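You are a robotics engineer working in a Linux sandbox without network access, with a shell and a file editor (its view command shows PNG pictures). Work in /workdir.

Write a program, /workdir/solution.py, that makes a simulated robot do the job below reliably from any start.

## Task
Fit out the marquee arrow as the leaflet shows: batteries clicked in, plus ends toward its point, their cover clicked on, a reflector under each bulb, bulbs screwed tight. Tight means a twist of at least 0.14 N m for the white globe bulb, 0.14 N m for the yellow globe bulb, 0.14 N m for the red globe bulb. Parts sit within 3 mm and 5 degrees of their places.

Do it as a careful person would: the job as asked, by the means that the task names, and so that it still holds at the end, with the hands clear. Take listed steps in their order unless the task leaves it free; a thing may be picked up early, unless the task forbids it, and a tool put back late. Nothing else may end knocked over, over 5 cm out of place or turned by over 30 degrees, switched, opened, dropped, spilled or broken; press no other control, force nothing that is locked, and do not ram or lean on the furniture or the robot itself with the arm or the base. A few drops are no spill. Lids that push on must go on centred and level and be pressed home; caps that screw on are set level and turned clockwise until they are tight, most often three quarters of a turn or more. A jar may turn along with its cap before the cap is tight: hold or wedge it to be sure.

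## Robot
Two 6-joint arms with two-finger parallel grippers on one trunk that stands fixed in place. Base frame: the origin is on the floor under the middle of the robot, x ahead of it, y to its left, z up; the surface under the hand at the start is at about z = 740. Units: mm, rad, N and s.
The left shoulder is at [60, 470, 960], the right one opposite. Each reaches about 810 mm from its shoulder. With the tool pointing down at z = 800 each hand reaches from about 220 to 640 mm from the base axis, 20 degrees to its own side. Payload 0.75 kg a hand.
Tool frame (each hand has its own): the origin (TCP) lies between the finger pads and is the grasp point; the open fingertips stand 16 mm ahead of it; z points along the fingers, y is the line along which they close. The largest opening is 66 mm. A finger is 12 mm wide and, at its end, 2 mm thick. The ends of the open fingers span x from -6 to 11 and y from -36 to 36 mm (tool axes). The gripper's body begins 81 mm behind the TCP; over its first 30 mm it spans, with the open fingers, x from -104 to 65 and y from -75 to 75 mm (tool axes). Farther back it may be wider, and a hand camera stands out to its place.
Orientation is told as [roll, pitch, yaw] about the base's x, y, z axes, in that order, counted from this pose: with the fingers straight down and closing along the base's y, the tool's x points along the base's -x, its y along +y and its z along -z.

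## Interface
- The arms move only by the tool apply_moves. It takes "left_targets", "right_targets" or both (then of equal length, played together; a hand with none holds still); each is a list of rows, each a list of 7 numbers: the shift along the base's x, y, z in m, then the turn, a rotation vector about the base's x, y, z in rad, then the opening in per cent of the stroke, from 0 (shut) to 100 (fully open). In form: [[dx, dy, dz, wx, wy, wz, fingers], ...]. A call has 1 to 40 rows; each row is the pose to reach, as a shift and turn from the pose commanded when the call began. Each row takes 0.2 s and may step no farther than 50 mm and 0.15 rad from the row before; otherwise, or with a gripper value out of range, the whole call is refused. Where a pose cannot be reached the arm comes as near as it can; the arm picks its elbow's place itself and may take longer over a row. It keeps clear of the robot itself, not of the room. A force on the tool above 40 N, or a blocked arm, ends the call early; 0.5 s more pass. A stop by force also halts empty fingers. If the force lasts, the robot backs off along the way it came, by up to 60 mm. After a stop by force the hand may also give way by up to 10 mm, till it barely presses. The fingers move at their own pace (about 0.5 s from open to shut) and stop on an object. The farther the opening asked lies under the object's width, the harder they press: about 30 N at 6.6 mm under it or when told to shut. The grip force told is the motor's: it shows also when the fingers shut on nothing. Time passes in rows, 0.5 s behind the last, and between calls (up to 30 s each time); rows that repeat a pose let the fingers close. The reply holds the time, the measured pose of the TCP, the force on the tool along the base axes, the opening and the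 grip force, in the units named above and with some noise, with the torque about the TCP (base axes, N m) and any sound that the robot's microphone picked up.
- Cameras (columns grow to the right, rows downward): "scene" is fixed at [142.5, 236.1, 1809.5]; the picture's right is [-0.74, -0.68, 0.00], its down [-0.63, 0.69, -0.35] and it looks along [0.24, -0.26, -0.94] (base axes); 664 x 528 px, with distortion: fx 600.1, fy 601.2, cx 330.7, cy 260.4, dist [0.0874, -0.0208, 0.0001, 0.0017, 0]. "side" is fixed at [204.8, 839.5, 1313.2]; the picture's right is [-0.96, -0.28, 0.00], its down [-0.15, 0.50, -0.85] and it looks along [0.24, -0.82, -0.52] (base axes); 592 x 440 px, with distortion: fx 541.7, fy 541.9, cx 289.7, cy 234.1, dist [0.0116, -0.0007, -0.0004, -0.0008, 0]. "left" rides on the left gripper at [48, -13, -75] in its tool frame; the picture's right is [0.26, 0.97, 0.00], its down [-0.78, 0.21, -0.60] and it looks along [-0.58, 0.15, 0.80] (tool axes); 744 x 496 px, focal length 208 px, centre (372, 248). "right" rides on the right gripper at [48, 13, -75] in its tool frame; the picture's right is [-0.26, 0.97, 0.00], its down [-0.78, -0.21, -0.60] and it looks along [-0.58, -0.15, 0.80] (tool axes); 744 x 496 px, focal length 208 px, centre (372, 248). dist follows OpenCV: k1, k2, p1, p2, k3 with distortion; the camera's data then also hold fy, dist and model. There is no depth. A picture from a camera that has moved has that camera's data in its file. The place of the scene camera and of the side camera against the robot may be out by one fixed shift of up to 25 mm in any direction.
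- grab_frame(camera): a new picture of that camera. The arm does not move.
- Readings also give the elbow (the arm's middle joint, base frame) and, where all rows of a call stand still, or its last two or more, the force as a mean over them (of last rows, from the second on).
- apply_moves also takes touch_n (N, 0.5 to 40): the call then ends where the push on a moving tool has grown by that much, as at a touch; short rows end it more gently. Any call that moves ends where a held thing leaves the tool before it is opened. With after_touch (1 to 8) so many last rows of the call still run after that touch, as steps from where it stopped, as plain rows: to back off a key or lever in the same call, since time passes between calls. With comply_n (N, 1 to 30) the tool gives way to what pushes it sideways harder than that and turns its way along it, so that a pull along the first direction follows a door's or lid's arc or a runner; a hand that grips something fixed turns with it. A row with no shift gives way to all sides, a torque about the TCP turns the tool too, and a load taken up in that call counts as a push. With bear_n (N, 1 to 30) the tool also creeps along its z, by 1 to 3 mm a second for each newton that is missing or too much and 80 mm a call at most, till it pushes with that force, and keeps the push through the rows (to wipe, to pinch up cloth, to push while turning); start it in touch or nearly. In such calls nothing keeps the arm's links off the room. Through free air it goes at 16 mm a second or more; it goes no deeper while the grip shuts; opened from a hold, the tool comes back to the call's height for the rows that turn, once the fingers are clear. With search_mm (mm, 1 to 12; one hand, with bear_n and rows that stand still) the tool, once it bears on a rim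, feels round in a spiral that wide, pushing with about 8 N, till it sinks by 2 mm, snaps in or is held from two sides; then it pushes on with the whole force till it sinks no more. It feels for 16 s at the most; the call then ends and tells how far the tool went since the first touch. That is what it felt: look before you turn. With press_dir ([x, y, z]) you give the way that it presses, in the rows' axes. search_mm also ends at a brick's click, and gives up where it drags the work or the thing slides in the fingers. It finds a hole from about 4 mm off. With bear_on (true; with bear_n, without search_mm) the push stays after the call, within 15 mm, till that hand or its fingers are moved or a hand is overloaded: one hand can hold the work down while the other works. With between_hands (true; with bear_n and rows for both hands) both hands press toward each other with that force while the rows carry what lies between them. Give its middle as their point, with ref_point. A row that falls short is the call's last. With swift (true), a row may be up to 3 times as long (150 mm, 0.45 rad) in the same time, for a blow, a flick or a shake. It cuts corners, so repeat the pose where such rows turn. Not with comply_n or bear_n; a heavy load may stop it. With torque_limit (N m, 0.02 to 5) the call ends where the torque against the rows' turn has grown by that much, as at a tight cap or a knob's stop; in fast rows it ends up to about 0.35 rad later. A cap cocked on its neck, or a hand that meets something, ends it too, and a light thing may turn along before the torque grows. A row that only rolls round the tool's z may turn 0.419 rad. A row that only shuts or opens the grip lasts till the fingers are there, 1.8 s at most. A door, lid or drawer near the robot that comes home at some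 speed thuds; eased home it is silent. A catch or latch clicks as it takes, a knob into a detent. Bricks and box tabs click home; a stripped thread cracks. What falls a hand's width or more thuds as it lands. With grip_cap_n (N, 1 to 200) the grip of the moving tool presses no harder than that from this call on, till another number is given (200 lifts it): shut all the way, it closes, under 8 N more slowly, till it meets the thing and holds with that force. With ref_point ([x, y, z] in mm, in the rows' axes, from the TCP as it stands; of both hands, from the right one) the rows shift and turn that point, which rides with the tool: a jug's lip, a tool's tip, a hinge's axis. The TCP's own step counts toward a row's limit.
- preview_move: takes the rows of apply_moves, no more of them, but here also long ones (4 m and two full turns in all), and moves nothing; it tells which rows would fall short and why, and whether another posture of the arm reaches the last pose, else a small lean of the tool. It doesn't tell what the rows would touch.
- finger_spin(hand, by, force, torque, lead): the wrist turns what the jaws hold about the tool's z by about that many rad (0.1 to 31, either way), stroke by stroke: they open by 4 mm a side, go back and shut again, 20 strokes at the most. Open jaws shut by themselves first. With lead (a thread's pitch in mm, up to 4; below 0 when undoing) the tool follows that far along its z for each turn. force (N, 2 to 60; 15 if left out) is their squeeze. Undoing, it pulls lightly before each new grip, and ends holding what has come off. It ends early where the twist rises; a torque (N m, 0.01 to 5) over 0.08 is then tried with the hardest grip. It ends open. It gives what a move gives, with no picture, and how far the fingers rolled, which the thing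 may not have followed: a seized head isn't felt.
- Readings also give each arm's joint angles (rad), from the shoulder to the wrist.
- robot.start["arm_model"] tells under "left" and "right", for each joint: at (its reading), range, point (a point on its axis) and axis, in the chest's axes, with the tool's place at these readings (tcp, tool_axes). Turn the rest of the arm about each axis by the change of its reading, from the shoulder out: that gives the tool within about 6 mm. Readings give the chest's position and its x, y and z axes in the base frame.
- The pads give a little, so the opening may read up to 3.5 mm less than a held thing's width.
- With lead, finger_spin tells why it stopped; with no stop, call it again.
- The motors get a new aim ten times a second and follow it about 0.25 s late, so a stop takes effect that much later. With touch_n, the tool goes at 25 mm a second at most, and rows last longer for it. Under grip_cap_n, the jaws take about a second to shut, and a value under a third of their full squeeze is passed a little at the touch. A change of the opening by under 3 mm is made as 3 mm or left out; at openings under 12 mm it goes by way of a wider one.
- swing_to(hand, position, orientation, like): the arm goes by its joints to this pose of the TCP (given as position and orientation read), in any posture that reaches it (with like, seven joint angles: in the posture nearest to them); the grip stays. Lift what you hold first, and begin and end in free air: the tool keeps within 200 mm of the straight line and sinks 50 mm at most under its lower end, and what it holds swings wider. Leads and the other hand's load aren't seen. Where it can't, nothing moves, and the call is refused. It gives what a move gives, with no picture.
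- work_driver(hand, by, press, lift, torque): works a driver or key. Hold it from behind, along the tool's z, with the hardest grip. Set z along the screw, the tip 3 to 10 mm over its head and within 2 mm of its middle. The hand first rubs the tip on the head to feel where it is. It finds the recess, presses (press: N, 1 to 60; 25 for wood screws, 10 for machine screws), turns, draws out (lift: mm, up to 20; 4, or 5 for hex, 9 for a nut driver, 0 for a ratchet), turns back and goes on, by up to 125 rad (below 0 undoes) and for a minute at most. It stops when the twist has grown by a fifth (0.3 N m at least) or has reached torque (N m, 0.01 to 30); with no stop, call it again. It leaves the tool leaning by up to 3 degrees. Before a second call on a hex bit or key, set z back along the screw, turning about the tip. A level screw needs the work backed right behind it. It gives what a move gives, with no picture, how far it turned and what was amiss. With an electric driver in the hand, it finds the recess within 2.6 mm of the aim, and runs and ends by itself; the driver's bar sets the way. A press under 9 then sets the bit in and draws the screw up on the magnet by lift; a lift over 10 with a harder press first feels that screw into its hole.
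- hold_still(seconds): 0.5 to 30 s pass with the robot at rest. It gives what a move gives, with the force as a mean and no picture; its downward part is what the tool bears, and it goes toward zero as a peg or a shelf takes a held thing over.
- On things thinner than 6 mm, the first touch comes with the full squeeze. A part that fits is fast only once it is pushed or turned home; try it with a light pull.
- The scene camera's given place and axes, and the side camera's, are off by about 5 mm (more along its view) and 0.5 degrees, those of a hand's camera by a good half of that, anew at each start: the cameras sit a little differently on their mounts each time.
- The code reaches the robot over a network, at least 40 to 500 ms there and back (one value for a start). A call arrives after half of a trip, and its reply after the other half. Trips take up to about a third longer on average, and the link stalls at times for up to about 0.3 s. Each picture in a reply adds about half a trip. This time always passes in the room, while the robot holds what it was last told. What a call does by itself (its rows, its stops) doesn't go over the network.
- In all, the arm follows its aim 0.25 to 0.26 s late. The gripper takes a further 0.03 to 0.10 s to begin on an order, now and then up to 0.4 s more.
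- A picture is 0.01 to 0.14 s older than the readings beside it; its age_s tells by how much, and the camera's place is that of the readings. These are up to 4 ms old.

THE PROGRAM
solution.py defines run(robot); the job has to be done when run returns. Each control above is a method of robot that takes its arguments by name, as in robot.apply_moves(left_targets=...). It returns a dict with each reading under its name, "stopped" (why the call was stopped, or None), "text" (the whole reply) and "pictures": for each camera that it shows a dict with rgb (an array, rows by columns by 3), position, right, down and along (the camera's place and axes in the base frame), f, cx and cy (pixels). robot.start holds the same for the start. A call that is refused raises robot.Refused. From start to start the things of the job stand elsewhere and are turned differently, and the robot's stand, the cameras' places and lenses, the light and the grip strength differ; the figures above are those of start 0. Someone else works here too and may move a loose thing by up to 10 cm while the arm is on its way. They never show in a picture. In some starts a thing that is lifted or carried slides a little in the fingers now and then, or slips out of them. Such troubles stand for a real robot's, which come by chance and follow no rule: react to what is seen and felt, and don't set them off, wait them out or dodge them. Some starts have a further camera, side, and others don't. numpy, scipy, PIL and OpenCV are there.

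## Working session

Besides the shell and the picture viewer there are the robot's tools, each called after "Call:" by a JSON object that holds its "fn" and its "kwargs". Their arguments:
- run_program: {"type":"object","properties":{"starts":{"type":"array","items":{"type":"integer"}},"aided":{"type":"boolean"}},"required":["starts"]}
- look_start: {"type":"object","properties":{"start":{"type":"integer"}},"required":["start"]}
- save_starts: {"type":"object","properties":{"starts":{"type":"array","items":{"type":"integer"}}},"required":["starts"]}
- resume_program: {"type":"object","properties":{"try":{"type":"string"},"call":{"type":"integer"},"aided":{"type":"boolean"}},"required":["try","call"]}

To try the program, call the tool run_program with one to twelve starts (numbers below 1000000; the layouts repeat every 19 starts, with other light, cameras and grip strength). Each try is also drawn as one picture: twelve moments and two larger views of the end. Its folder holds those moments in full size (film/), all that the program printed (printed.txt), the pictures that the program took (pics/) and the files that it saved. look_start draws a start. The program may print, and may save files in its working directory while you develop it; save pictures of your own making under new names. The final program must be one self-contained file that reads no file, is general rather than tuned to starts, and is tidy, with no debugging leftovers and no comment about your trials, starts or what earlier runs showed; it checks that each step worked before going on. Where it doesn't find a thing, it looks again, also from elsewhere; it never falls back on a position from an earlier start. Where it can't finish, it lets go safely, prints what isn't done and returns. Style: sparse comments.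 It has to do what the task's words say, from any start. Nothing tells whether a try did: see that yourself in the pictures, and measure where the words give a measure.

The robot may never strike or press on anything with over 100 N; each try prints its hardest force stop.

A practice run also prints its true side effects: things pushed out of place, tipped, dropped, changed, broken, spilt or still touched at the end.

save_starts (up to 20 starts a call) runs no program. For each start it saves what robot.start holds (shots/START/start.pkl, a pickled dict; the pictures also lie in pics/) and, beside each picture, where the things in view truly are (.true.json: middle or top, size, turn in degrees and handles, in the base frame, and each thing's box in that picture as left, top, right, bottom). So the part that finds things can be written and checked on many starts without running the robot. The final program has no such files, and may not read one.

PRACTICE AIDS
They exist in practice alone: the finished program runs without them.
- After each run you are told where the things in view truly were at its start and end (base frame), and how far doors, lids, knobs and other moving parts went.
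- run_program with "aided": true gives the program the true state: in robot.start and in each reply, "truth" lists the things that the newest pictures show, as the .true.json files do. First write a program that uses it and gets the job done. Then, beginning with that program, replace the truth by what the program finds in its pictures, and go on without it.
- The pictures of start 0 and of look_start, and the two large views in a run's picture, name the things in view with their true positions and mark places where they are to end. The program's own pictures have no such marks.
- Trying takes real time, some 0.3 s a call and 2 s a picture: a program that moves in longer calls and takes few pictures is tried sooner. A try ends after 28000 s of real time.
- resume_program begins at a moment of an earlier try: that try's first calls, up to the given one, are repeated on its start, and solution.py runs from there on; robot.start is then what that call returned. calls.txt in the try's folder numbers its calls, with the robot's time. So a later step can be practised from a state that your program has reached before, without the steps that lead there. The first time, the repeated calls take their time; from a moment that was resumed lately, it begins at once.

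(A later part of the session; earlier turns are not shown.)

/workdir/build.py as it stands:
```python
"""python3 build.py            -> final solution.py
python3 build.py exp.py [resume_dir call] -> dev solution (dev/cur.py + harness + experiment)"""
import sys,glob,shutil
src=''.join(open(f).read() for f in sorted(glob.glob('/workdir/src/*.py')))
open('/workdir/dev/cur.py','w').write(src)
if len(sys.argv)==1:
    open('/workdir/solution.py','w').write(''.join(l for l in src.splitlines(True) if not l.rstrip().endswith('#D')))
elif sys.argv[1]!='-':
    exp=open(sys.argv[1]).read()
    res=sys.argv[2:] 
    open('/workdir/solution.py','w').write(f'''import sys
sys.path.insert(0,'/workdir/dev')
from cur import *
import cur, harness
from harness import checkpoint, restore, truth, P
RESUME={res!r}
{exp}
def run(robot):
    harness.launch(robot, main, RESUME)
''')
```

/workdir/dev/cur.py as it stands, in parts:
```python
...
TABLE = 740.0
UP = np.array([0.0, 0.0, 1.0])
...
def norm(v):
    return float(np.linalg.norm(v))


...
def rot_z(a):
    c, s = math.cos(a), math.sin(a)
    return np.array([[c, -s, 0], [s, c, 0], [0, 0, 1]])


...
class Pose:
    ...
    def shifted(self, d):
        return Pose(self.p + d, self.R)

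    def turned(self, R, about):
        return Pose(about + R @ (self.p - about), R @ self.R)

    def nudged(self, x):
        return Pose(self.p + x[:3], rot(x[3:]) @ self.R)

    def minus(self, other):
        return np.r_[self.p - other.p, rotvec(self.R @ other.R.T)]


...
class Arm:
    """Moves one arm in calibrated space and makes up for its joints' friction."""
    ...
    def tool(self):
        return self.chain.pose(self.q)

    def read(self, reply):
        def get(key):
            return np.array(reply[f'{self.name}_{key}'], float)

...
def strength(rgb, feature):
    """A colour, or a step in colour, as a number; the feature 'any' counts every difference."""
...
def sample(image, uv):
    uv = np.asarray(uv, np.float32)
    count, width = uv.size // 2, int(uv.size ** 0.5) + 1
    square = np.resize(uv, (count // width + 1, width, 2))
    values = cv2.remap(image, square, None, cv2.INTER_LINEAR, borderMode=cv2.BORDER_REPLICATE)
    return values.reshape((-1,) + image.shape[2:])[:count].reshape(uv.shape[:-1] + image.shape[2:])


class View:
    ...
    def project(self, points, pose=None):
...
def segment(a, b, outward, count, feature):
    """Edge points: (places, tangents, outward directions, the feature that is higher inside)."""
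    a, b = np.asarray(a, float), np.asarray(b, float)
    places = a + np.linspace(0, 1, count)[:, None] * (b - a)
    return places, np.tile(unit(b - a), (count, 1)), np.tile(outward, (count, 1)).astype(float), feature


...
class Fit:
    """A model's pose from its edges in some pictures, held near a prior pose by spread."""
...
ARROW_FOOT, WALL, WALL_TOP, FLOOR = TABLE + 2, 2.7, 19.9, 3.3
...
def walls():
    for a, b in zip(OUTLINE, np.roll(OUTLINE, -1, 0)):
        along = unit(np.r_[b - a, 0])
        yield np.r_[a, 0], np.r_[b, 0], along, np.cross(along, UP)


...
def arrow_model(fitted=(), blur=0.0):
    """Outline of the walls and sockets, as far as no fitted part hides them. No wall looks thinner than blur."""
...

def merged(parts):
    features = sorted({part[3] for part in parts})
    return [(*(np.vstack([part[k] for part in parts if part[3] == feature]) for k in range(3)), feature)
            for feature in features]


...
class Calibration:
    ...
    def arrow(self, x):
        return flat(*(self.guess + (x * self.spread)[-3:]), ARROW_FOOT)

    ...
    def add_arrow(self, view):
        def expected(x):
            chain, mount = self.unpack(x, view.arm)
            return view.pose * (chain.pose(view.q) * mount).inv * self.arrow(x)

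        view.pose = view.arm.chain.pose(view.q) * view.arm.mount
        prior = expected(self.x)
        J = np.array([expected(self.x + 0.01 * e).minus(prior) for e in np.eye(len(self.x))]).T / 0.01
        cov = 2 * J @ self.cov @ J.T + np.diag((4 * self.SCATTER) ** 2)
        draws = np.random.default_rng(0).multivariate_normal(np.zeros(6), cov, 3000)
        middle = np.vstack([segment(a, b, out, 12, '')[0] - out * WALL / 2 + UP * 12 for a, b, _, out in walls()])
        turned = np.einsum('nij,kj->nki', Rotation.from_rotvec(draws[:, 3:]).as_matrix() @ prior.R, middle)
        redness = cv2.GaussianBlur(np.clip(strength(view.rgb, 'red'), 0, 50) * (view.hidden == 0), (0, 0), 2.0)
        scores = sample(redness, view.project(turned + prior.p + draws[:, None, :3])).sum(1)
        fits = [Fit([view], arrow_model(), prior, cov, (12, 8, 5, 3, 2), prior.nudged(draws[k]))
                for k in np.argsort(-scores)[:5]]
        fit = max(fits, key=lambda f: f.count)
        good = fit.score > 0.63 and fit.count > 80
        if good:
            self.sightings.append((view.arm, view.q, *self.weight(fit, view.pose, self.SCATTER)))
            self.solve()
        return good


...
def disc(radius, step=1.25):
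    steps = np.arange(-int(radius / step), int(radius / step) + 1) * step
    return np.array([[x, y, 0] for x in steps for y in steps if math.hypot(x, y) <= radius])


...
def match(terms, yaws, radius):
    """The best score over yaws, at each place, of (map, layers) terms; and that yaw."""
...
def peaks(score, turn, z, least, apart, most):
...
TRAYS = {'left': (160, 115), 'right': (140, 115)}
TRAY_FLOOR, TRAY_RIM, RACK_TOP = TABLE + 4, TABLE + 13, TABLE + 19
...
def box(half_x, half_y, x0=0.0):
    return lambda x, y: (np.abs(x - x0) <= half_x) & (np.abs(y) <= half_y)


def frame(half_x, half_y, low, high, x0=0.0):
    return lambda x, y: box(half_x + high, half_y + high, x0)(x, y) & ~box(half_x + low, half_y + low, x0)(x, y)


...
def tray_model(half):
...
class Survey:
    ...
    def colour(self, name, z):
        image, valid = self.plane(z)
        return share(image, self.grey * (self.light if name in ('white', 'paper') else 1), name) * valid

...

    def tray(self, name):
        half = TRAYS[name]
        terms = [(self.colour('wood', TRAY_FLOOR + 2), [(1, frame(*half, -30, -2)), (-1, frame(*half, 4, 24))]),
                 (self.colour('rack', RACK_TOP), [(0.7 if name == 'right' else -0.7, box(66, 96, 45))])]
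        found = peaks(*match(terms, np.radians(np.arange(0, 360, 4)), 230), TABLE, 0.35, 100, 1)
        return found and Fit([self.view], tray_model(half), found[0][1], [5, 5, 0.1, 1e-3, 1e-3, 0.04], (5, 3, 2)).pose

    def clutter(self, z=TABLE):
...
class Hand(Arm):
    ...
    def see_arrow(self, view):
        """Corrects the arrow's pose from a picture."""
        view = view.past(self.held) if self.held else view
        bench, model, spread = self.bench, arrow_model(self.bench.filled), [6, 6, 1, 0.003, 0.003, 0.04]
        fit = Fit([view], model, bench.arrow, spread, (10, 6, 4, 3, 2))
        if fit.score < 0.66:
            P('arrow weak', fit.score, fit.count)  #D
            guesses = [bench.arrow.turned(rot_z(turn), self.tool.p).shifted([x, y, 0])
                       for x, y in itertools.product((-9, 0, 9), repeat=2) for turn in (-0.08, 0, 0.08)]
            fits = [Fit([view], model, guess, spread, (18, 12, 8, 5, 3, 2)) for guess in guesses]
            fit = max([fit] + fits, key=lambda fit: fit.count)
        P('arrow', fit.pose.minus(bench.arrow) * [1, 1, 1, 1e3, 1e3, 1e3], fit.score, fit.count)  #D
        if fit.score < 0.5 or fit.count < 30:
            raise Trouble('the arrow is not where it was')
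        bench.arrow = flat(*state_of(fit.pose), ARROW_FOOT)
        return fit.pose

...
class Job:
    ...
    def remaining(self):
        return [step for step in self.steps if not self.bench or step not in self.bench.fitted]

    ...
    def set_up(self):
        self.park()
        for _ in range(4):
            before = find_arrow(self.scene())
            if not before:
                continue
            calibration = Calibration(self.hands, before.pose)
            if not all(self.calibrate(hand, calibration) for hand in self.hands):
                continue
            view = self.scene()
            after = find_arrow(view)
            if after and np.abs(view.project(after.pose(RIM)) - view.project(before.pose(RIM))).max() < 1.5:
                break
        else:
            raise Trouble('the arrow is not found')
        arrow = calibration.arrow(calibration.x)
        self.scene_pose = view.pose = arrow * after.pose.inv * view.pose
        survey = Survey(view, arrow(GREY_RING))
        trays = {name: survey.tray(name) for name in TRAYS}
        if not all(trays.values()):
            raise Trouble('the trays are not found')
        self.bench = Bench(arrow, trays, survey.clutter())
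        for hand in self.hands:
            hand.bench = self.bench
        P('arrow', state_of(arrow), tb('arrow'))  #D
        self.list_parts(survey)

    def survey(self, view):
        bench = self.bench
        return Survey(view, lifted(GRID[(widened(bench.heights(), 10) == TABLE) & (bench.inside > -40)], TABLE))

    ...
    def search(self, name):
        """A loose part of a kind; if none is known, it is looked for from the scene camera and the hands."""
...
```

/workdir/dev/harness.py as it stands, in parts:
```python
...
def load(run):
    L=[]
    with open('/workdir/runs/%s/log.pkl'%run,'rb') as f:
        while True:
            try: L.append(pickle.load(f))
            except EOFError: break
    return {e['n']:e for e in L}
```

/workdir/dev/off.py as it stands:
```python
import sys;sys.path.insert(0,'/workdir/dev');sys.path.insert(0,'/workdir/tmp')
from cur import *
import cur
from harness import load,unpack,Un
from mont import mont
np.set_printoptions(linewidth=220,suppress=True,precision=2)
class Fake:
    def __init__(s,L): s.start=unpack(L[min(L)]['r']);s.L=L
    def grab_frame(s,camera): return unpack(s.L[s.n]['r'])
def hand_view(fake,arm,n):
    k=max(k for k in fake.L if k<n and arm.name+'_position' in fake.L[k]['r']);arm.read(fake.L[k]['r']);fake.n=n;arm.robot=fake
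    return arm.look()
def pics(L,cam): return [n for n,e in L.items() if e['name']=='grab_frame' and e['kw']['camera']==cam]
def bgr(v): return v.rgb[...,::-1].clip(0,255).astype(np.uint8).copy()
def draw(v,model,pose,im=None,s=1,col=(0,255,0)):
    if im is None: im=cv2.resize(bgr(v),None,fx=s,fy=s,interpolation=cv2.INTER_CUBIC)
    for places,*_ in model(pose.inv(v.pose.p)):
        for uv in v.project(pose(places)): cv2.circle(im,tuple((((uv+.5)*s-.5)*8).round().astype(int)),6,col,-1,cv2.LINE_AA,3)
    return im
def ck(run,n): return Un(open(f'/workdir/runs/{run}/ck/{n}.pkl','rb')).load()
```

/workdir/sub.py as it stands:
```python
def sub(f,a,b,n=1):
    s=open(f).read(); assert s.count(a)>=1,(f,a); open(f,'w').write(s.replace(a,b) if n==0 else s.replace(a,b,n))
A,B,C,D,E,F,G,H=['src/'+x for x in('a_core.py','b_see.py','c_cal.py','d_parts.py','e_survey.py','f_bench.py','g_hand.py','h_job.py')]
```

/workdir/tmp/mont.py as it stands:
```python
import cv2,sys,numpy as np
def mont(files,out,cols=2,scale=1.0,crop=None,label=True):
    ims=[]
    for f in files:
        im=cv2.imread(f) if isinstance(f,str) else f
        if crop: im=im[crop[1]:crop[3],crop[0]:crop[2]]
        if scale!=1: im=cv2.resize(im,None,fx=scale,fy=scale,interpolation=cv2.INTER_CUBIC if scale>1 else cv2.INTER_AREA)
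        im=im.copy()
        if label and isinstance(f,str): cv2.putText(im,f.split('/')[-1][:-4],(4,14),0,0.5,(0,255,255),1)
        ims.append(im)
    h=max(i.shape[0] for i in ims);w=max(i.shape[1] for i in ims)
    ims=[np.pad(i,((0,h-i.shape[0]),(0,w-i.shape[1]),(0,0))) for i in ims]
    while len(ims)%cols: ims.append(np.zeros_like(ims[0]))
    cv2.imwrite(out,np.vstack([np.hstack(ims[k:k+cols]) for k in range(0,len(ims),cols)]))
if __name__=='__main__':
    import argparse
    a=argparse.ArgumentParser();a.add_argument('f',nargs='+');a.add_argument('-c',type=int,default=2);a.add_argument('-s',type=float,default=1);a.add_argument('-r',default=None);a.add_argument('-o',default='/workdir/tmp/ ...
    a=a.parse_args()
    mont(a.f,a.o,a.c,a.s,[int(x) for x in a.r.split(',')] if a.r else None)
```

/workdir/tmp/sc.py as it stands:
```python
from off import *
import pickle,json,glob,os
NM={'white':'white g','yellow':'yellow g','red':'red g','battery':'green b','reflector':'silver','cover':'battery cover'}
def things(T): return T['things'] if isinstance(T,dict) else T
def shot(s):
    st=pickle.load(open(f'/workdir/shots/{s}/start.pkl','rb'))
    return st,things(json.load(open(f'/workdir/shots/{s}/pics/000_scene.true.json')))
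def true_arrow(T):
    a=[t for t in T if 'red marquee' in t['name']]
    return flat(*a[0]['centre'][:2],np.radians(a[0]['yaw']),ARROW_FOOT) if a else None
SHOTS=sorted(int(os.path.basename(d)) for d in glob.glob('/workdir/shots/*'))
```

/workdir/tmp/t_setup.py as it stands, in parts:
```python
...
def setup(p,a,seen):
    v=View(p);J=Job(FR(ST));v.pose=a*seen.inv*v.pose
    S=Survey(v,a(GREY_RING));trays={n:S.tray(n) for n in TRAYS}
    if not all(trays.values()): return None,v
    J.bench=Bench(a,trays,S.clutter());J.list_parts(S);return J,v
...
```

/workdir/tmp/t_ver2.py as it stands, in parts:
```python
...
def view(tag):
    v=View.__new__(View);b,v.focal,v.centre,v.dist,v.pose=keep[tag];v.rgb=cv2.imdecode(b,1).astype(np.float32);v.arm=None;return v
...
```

```bash
cd /workdir && cat > tmp/e11.py <<'E'
from sub import *
sub(E,'''    def tray(self, name):
        half = TRAYS[name]
        terms = [(self.colour('wood', TRAY_FLOOR + 2), [(1, frame(*half, -30, -2)), (-1, frame(*half, 4, 24))]),
                 (self.colour('rack', RACK_TOP), [(0.7 if name == 'right' else -0.7, box(66, 96, 45))])]
        found = peaks(*match(terms, np.radians(np.arange(0, 360, 4)), 230), TABLE, 0.35, 100, 1)
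        return found and Fit([self.view], tray_model(half), found[0][1], [5, 5, 0.1, 1e-3, 1e-3, 0.04], (5, 3, 2)).pose
''','''    def trays(self):
        """The poses of both trays by name, or none of them."""
        found = []
        for name, half in TRAYS.items():
            terms = [(self.colour('wood', TRAY_FLOOR + 2), [(1, frame(*half, -30, -2)), (-1, frame(*half, 4, 24))]),
                     (self.colour('rack', RACK_TOP), [(0.7 if name == 'right' else -0.7, box(66, 96, 45))])]
            found.append(peaks(*match(terms, np.radians(np.arange(0, 360, 4)), 230), TABLE, 0.35, 200, 2))
        pairs = [(a + b, (left, right)) for (a, left), (b, right) in itertools.product(*found) if norm(left.p - right.p) > 220]
        return {name: Fit([self.view], tray_model(TRAYS[name]), pose, [5, 5, 0.1, 1e-3, 1e-3, 0.04], (5, 3, 2)).pose
                for name, pose in zip(TRAYS, max(pairs, key=lambda pair: pair[0], default=(0, ()))[1])}
''')
sub(H,'''        trays = {name: survey.tray(name) for name in TRAYS}
        if not all(trays.values()):
''','''        trays = survey.trays()
        if not trays:
''')
sub(H,'''        trays = {name: survey.tray(name) for name in TRAYS}
        if all(tray and norm(''','''        trays = survey.trays()
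        if trays and all(norm(''')
sub(B,'''def merged(parts):''','''def reddest(view, poses):
    """The five of some poses of the arrow in which its walls lie most on red."""
    middle = np.vstack([segment(a, b, out, 12, None)[0] - out * WALL / 2 + UP * 12 for a, b, _, out in walls()])
    redness = cv2.GaussianBlur(np.clip(strength(view.rgb, 'red'), 0, 50) * (view.hidden == 0), (0, 0), 2.0)
    scores = sample(redness, view.project([pose(middle) for pose in poses])).sum(1)
    return [poses[k] for k in np.argsort(-scores)[:5]]


def merged(parts):''')
s=open(C).read()
a=s.index("        middle = np.vstack"); b=s.index("        fit = max(fits")
open(C,'w').write(s[:a]+'''        starts = reddest(view, [prior.nudged(draw) for draw in draws])
        fits = [Fit([view], arrow_model(), prior, cov, (12, 8, 5, 3, 2), start) for start in starts]
'''+s[b:])
sub(G,'''            guesses = [bench.arrow.turned(rot_z(turn), self.tool.p).shifted([x, y, 0])
                       for x, y in itertools.product((-9, 0, 9), repeat=2) for turn in (-0.08, 0, 0.08)]
            fits = [Fit([view], model, guess, spread, (18, 12, 8, 5, 3, 2)) for guess in guesses]
''','''            turned = [bench.arrow.turned(rot_z(turn), self.tool.p) for turn in np.linspace(-0.5, 0.5, 41)]
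            guesses = reddest(view, [pose.shifted(shift) for pose in turned for shift in disc(18, 3)])
            fits = [Fit([view], model, guess, spread, (12, 8, 5, 3, 2)) for guess in guesses]
''')
E
python3 -c "
import sys; sys.path.insert(0,'/workdir'); exec(open('tmp/e11.py').read())" && python3 build.py - && sed -i "s/trays={n:S.tray(n) for n in TRAYS}/trays=S.trays()/; s/if not all(trays.values())/if not trays/" tmp/t_setup.py && cat > tmp/t_weak.py <<'E'
from sc import *
import re,time
def job_at(run,n):
    k=max([k for k in (int(f.split('/')[-1][:-4]) for f in glob.glob(f'runs/{run}/ck/*.pkl')) if k<=n])
    return ck(run,k),k
for d in sorted(glob.glob('runs/03[12]_*')):
    run=os.path.basename(d);tr=open(d+'/trace.txt').read().split('\n')
    ns=[(int(re.match(r'\[(\d+)',l)[1]),l,tr[i+1]) for i,l in enumerate(tr) if 'arrow weak' in l and float(l.split()[3])<0.55]
    if not ns: continue
    L=load(run)
    for n,l,l2 in ns[:2]:
        J,k=job_at(run,n);h=[h for h in J.hands if h.name==L[n]['kw']['camera']][0]
        v=hand_view(Fake(L),h,n);a=true_arrow(things([L[j]['r']['truth'] for j in L if j<=n and L[j]['r'].get('truth') and true_arrow(things(L[j]['r']['truth']))][-1]))
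        if h.width<50 and 'reflector' in str(J.remaining[0]): continue
        out=[]
        for turn,sh in ((0,0),(0.3,8),(-0.2,-10),(0.45,3)):
            J.bench.arrow=a.turned(rot_z(turn),h.tool.p).shifted([sh,sh/2,0]);t=time.time()
            try: e=h.see_arrow(v).minus(a);out.append((e[[0,1,5]]*[1,1,57]).round(1).tolist())
            except Trouble: out.append(None)
        print(run,l,out,round(time.time()-t,1))
E
./py tmp/t_weak.py; cat > tmp/tq.py <<'E'
from off import *
import sys
L=load(sys.argv[1]);A=Arm(Fake(L),'right')
for n in range(int(sys.argv[2]),int(sys.argv[3])):
    r=L[n]['r']
    if 'right_position' in r:
        A.read(r);kw=L[n]['kw'];print(n,round(r['time_s'],1),np.round(A.q,4).tolist(),r['right_torque'],r['right_wrist_force'],r['right_width'],r['right_grasp_force'],np.round(kw['right_targets'][-1][3:6],3))
E
./py tmp/tq.py 031_start55 424 440; ./py tmp/tq.py 031_start55 466 481
```

```text
031_start48 [777] arrow weak 0.0753 11 [[-2.4, -0.5, -0.3], [-2.4, -0.6, -0.2], [-2.4, -0.5, -0.3], [-2.4, -0.5, -0.3]] 0.1
032_start62 [633] arrow weak 0.0679 11 [[-2.7, -0.6, -0.4], [-2.7, -0.6, -0.4], [-2.7, -0.6, -0.4], [-2.7, -0.6, -0.4]] 0.1
032_start62 [642] arrow weak 0.0566 9 [[-2.4, -0.4, -0.4], [-2.4, -0.4, -0.4], [-2.4, -0.4, -0.4], [-2.4, -0.4, -0.4]] 0.1
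032_start68 [627] arrow weak 0.0938 15 [[3.5, -2.8, 0.2], [3.5, -2.8, 0.2], [3.5, -2.8, 0.2], [3.5, -2.8, 0.2]] 0.1
032_start68 [706] arrow weak 0.13 22 [[4.1, -3.0, -0.3], [4.1, -3.0, -0.3], [4.1, -3.0, -0.3], [4.1, -3.0, -0.3]] 0.1
032_start71 [960] arrow weak 0.201 29 [[-1.5, -2.7, -0.4], [-1.5, -2.7, -0.4], [-1.5, -2.7, -0.4], [-1.5, -2.7, -0.4]] 0.1
032_start73 [429] arrow weak 0.276 32 [[-6.5, -3.0, -0.0], [-6.5, -3.0, -0.0], [-6.5, -2.9, -0.0], [-6.6, -3.0, -0.0]] 0.1
424 753.4 [0.7751, 0.7868, 1.2471, 0.0297, 1.0927, -2.7966] [0.01, -0.12, 0.05] [2.1, 2.0, 0.0] 53.2 0.1 [-0.    0.01 -0.02]
425 755.5 [0.7736, 0.7848, 1.2516, 0.0318, 1.0925, -2.7921] [0.15, -0.08, 0.0] [-2.9, -1.4, 0.4] 37.0 16.4 [0. 0. 0.]
426 760.1 [0.7756, 0.7814, 1.2613, 0.0274, 1.0818, -1.3049] [-0.19, 0.11, -0.27] [3.4, 5.3, 2.9] 37.0 15.9 [ 0.03  0.12 -2.8 ]
427 761.4 [0.7756, 0.7814, 1.2612, 0.0274, 1.0818, -1.3069] [-0.18, 0.08, -0.25] [3.1, 4.2, 2.1] 37.0 15.8 [0. 0. 0.]
428 762.6 [0.7756, 0.7814, 1.2612, 0.0274, 1.0818, -1.3069] [-0.05, 0.04, -0.05] [-1.1, -1.7, 1.0] 37.0 15.9 [ 0.    0.   -0.01]
429 763.9 [0.7757, 0.7813, 1.2614, 0.0273, 1.0817, -1.3028] [-0.13, 0.18, 0.15] [2.3, 2.0, 2.1] 37.0 15.3 [ 0.    0.   -0.01]
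430 765.1 [0.7758, 0.7811, 1.2618, 0.0273, 1.0814, -1.3017] [0.05, -0.08, 0.27] [-1.0, -1.9, 0.3] 37.0 15.7 [ 0.    0.   -0.01]
431 766.3 [0.776, 0.7803, 1.2634, 0.0268, 1.0794, -1.2903] [-0.04, -0.09, 0.31] [-0.6, -0.8, 0.1] 37.0 15.6 [ 0.    0.   -0.01]
432 767.6 [0.7755, 0.7801, 1.2638, 0.0281, 1.0803, -1.2704] [0.08, -0.18, 0.36] [-3.2, -3.5, -0.5] 37.0 15.6 [ 0.    0.   -0.01]
433 768.9 [0.7751, 0.7808, 1.2625, 0.0293, 1.0813, -1.2593] [-0.09, 0.15, 0.26] [2.3, 1.8, 1.0] 37.0 15.8 [ 0.    0.   -0.01]
434 770.3 [0.7762, 0.7811, 1.2615, 0.028, 1.0852, -1.2476] [0.06, -0.12, 0.33] [-0.2, -0.7, -0.3] 37.0 15.9 [ 0.    0.   -0.01]
435 771.5 [0.7763, 0.781, 1.262, 0.0278, 1.0844, -1.2314] [0.02, 0.07, 0.29] [-0.6, -1.1, 1.9] 36.7 21.2 [ 0.    0.   -0.01]
436 772.8 [0.7763, 0.7809, 1.2623, 0.0277, 1.0841, -1.2244] [-0.02, 0.08, 0.28] [-0.8, -0.8, 1.2] 36.7 21.4 [ 0.    0.   -0.01]
437 774.0 [0.7764, 0.7806, 1.2627, 0.0274, 1.0835, -1.2102] [0.01, 0.07, 0.32] [1.1, -1.5, 1.0] 36.7 21.2 [ 0.    0.   -0.01]
438 775.3 [0.7765, 0.7806, 1.2631, 0.0272, 1.0829, -1.198] [0.01, 0.09, 0.28] [0.0, 0.3, -0.1] 36.7 21.0 [ 0.    0.   -0.01]
439 776.6 [0.7765, 0.7806, 1.2631, 0.0273, 1.0829, -1.1991] [-0.09, 0.08, -0.08] [2.2, 2.3, 1.1] 36.7 21.3 [-0.    0.    0.03]
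466 811.5 [0.7754, 0.7669, 1.2913, 0.0237, 1.068, -2.7842] [-0.07, 0.05, 0.06] [0.3, -1.2, 2.1] 52.8 0.1 [-0.01  0.01 -0.01]
467 813.5 [0.7772, 0.7685, 1.2882, 0.0223, 1.072, -2.7796] [0.13, -0.14, 0.08] [-4.4, -4.5, 0.4] 37.0 13.4 [0. 0. 0.]
468 814.8 [0.7785, 0.7706, 1.2862, 0.0208, 1.0743, -2.7215] [-0.12, -0.05, -0.31] [-0.1, 0.1, 1.6] 36.5 15.1 [ 0.01  0.12 -2.81]
469 816.1 [0.7785, 0.7707, 1.2861, 0.0208, 1.0744, -2.7255] [0.08, 0.11, -0.22] [0.8, 1.3, 1.0] 36.3 21.4 [0. 0. 0.]
470 817.3 [0.7784, 0.7709, 1.2856, 0.0208, 1.0746, -2.7257] [-0.13, 0.08, -0.11] [4.3, 3.9, 1.7] 36.3 20.7 [ 0.    0.   -0.01]
471 818.6 [0.7797, 0.7697, 1.288, 0.0177, 1.0723, -2.7129] [0.31, 0.2, 0.3] [2.2, 2.0, -1.8] 36.3 21.0 [ 0.    0.   -0.01]
472 819.8 [0.7797, 0.7703, 1.2872, 0.0176, 1.0725, -2.7109] [0.01, 0.16, 0.3] [2.1, 0.9, 1.6] 36.3 21.7 [ 0.    0.   -0.01]
473 821.1 [0.7797, 0.7696, 1.2882, 0.0175, 1.072, -2.7018] [0.15, -0.12, 0.34] [-3.3, -4.5, -2.0] 36.3 21.5 [ 0.    0.   -0.01]
474 822.3 [0.7796, 0.7707, 1.2864, 0.0179, 1.0734, -2.69] [-0.08, 0.13, 0.28] [1.6, 1.1, 2.2] 36.3 21.1 [ 0.    0.   -0.01]
475 823.5 [0.7797, 0.7702, 1.2875, 0.0178, 1.0728, -2.683] [0.03, -0.19, 0.34] [-3.1, -3.8, -1.0] 36.3 21.7 [ 0.    0.   -0.01]
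476 824.8 [0.7798, 0.7704, 1.287, 0.0175, 1.0727, -2.6617] [-0.09, 0.14, 0.28] [1.3, 0.7, 1.5] 36.3 21.4 [ 0.    0.   -0.01]
477 826.1 [0.7796, 0.7712, 1.2854, 0.0184, 1.0751, -2.6533] [0.03, -0.13, 0.36] [-1.3, -1.5, 0.2] 36.3 21.8 [ 0.    0.   -0.01]
478 827.4 [0.7798, 0.7706, 1.2867, 0.0178, 1.0735, -2.6438] [0.0, -0.12, 0.37] [-3.7, -4.6, -0.8] 36.3 21.2 [ 0.    0.   -0.01]
479 828.6 [0.7804, 0.7708, 1.2865, 0.0161, 1.0728, -2.6325] [0.0, 0.12, 0.58] [2.4, 0.4, 1.8] 36.3 21.4 [ 0.    0.   -0.01]
480 829.8 [0.7801, 0.7697, 1.2887, 0.0166, 1.0704, -2.633] [-0.18, 0.05, -0.24] [1.0, 1.0, 1.0] 36.3 21.1 [-0.   -0.01  0.04]
```

```bash
cd /workdir && grep -h -i -o -E "heard[^;]{0,60}" runs/*/trace.txt | sed 's/[0-9.]\+/N/g' | sort | uniq -c | sort -rn | head; grep -l -i -E "crack|broke" runs/*/trace.txt runs/*/printed.txt | head; grep -h -i -E "spin" runs/*/calls.txt | head -5; ls dev; cat > tmp/tt2.py <<'E'
import glob,re,numpy as np
rows=[]
for f in sorted(glob.glob('runs/03[12]_*/trace.txt')):
    T=open(f).read().split('\n');k=None
    for i,l in enumerate(T):
        m=re.search(r"checkpoint \('(\w+)', (\d)",l)
        if m: k=int(m[2])
        m=re.search(r'tighten \[([^\]]*)\] (\S+)',l)
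        if m:
            t=np.array(m[1].split(),float);idle=float(m[2])
            a=[x for x in T[i+1:i+4] if re.search(r'\] arrow \[',x)]
            turn=float(a[0].split('[')[2].split(']')[0].split()[5]) if a else np.nan
            pl=t[3:-1]
            rows.append((k,idle,np.median(pl)+idle if len(pl)>2 else np.nan,len(t),turn))
R=np.array(rows)
for k in range(5):
    r=R[(R[:,0]==k)&(R[:,3]==12)];print(k,len(r),'raw plateau',np.nanpercentile(r[:,2],[0,50,100]).round(2),'idle',np.percentile(r[:,1],[0,50,100]),'arrow turn',np.nanpercentile(r[:,4],[0,25,50,75,100]).round())
E
./py tmp/tt2.py
```

```text
    227 heard: snap
      1 heard: thud, thud
64 194.5 s finger_spin
66 271.9 s finger_spin
68 336.5 s finger_spin
70 422.3 s finger_spin
__pycache__
an1.py
an10.py
an11.py
an12.py
an2.py
an3.py
an4.py
an5.py
an6.py
an7.py
an8.py
an9.py
cam.py
common.py
cur.py
dims.py
e1.py
e2.py
e3.py
e4.py
e5.py
e6.py
e7.py
e8.py
e_wedge.py
edge.py
harness.py
j.py
jl.py
jt.py
kin.py
off.py
plot.py
poses.pkl
shots.py
t_cal.py
0 8 raw plateau [0.29 0.32 0.36] idle [0.1  0.11 0.12] arrow turn [-23.  -2.   0.   1.   7.]
1 14 raw plateau [0.26 0.32 0.36] idle [0.07  0.105 0.15 ] arrow turn [-163.  -18.   -2.   -0.    3.]
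2 11 raw plateau [0.28 0.32 0.34] idle [0.07 0.1  0.13] arrow turn [-15.  -7.   0.   2.   4.]
3 11 raw plateau [0.25 0.32 0.36] idle [0.04 0.1  0.12] arrow turn [-9. -3.  1.  2.  9.]
4 11 raw plateau [0.3  0.32 0.36] idle [0.085 0.095 0.13 ] arrow turn [-22.  -9.  -0.   1.   8.]
```

```bash
cd /workdir && grep -l finger_spin runs/*/calls.txt; f=$(grep -l finger_spin runs/*/calls.txt | head -1); d=$(dirname $f); grep -E "spin|>" $d/trace.txt | cut -c1-330 | head -20; cat > tmp/gs.py <<'E'
from off import *
import glob,os,sys
for d in sorted(glob.glob('runs/032*')):
    L=load(os.path.basename(d))
    print(d[-2:],[max([e['r'].get(h+'_grasp_force',0) for e in L.values()]) for h in ('left','right')],end='; ')
L=load(os.path.basename(sys.argv[1]))
for n,e in L.items():
    if e['name']=='finger_spin': print(n,e['kw'],e['r']['text'][-420:].replace('\n',' | '),e['r']['right_grasp_force'])
E
./py tmp/gs.py $d
```

```text
runs/010_start4/calls.txt
[64]   > fingers rolled: 4.084
[64]   > strokes: 6
[64] spin p [ 430.5 -132.2  777.4] F [ 2.1  0.7 -0.3] w 65.5 err [    5.5    -1.7   -27.5     9.4    16.4 -3102.2] [-0.03  0.12  0.3 ]
[66]   > fingers rolled: 0.017
[66]   > strokes: 3
[66] spin p [ 428.8 -131.9  776.1] F [1.  0.2 1.1] w 66.0 err [    3.8    -1.4   -28.8    -6.1    19.6 -3107.8] [-0.01  0.02  0.42]
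[68]   > fingers rolled: 0.017
[68]   > strokes: 2
[68] spin p [ 429.6 -132.   766.3] F [0.9 0.5 1.4] w 66.0 err [    4.6    -1.5   -38.6   -22.     12.9 -1911.5] [0.   0.07 0.  ]
[70]   > fingers rolled: 0.89
[70]   > strokes: 4
[70] spin p [ 435.6 -128.8  778. ] F [1.5 1.4 0.1] w 33.1 err [   10.7     1.7   -26.9   -26.4    21.7 -3112.7] [-0.09  0.    0.  ]
48 [30.0, 29.6]; 60 [0.1, 0.1]; 62 [29.6, 29.6]; 63 [33.7, 33.8]; 65 [33.9, 33.5]; 67 [34.0, 33.5]; 68 [33.5, 33.5]; 69 [33.7, 33.6]; 71 [28.8, 28.8]; 72 [30.6, 30.7]; 73 [33.7, 33.4]; 75 [28.7, 28.6]; 64 {'hand': 'right', 'by': 6.3, 'force': 10, 'torque': 0.2, 'lead': 2.0} .1, 0.7, -0.3] | right_mean force: [1.57, 0.77, 0.09] | right_torque: [-0.03, 0.12, 0.3] | right_width: 65.5 | right_grasp_force: 0.1 | right_joint angles: [0.719, 0.744, 0.0, 1.4, 0.045, 1.044, 2.979] | right_elbow: [246.1, -307.0, 1140.1] | chest position: [0.0, 0.0, 960.1] | chest axes: [[1.0, 0.0, 0.0], [0.0, 1.0, 0.0], [0.0, 0.0, 1.0]] | fingers rolled: 4.084 | strokes: 6 | stopped: the twist at the wrist rose to the torque asked for 0.1
66 {'hand': 'right', 'by': 6.3, 'force': 10, 'torque': 0.2, 'lead': 2.0} 0, 0.2, 1.1] | right_mean force: [1.42, 0.47, 1.6] | right_torque: [-0.01, 0.02, 0.42] | right_width: 66.0 | right_grasp_force: 0.1 | right_joint angles: [0.719, 0.747, 0.0, 1.398, 0.054, 1.049, 2.979] | right_elbow: [246.1, -307.0, 1140.1] | chest position: [0.0, 0.0, 960.1] | chest axes: [[1.0, 0.0, 0.0], [0.0, 1.0, 0.0], [0.0, 0.0, 1.0]] | fingers rolled: 0.017 | strokes: 3 | stopped: the twist at the wrist rose to the torque asked for 0.1
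68 {'hand': 'right', 'by': 6.3, 'force': 10, 'torque': 0.2, 'lead': 2.0} ] | right_orientation: [-0.084, 0.03, -1.094] | right_wrist_force: [0.9, 0.5, 1.4] | right_mean force: [0.84, 0.52, 1.36] | right_torque: [0.0, 0.07, 0.0] | right_width: 66.0 | right_grasp_force: 0.1 | right_joint angles: [0.717, 0.78, 0.0, 1.37, 0.056, 1.065, 1.78] | right_elbow: [251.0, -303.0, 1131.1] | chest position: [0.0, 0.0, 960.1] | chest axes: [[1.0, 0.0, 0.0], [0.0, 1.0, 0.0], [0.0, 0.0, 1.0]] | fingers rolled: 0.017 | strokes: 2 0.1
70 {'hand': 'right', 'by': 6.3, 'force': 10, 'torque': 0.2, 'lead': 2.0} ght_wrist_force: [1.5, 1.4, 0.1] | right_mean force: [1.2, 1.47, 0.45] | right_torque: [-0.09, 0.0, 0.0] | right_width: 33.1 | right_grasp_force: 8.5 | right_joint angles: [0.71, 0.771, 0.0, 1.344, 0.066, 1.089, 2.971] | right_elbow: [251.0, -306.1, 1134.0] | chest position: [0.0, 0.0, 960.1] | chest axes: [[1.0, 0.0, 0.0], [0.0, 1.0, 0.0], [0.0, 0.0, 1.0]] | fingers rolled: 0.89 | strokes: 4 | stopped: the arm has no room for the strokes 8.5
```

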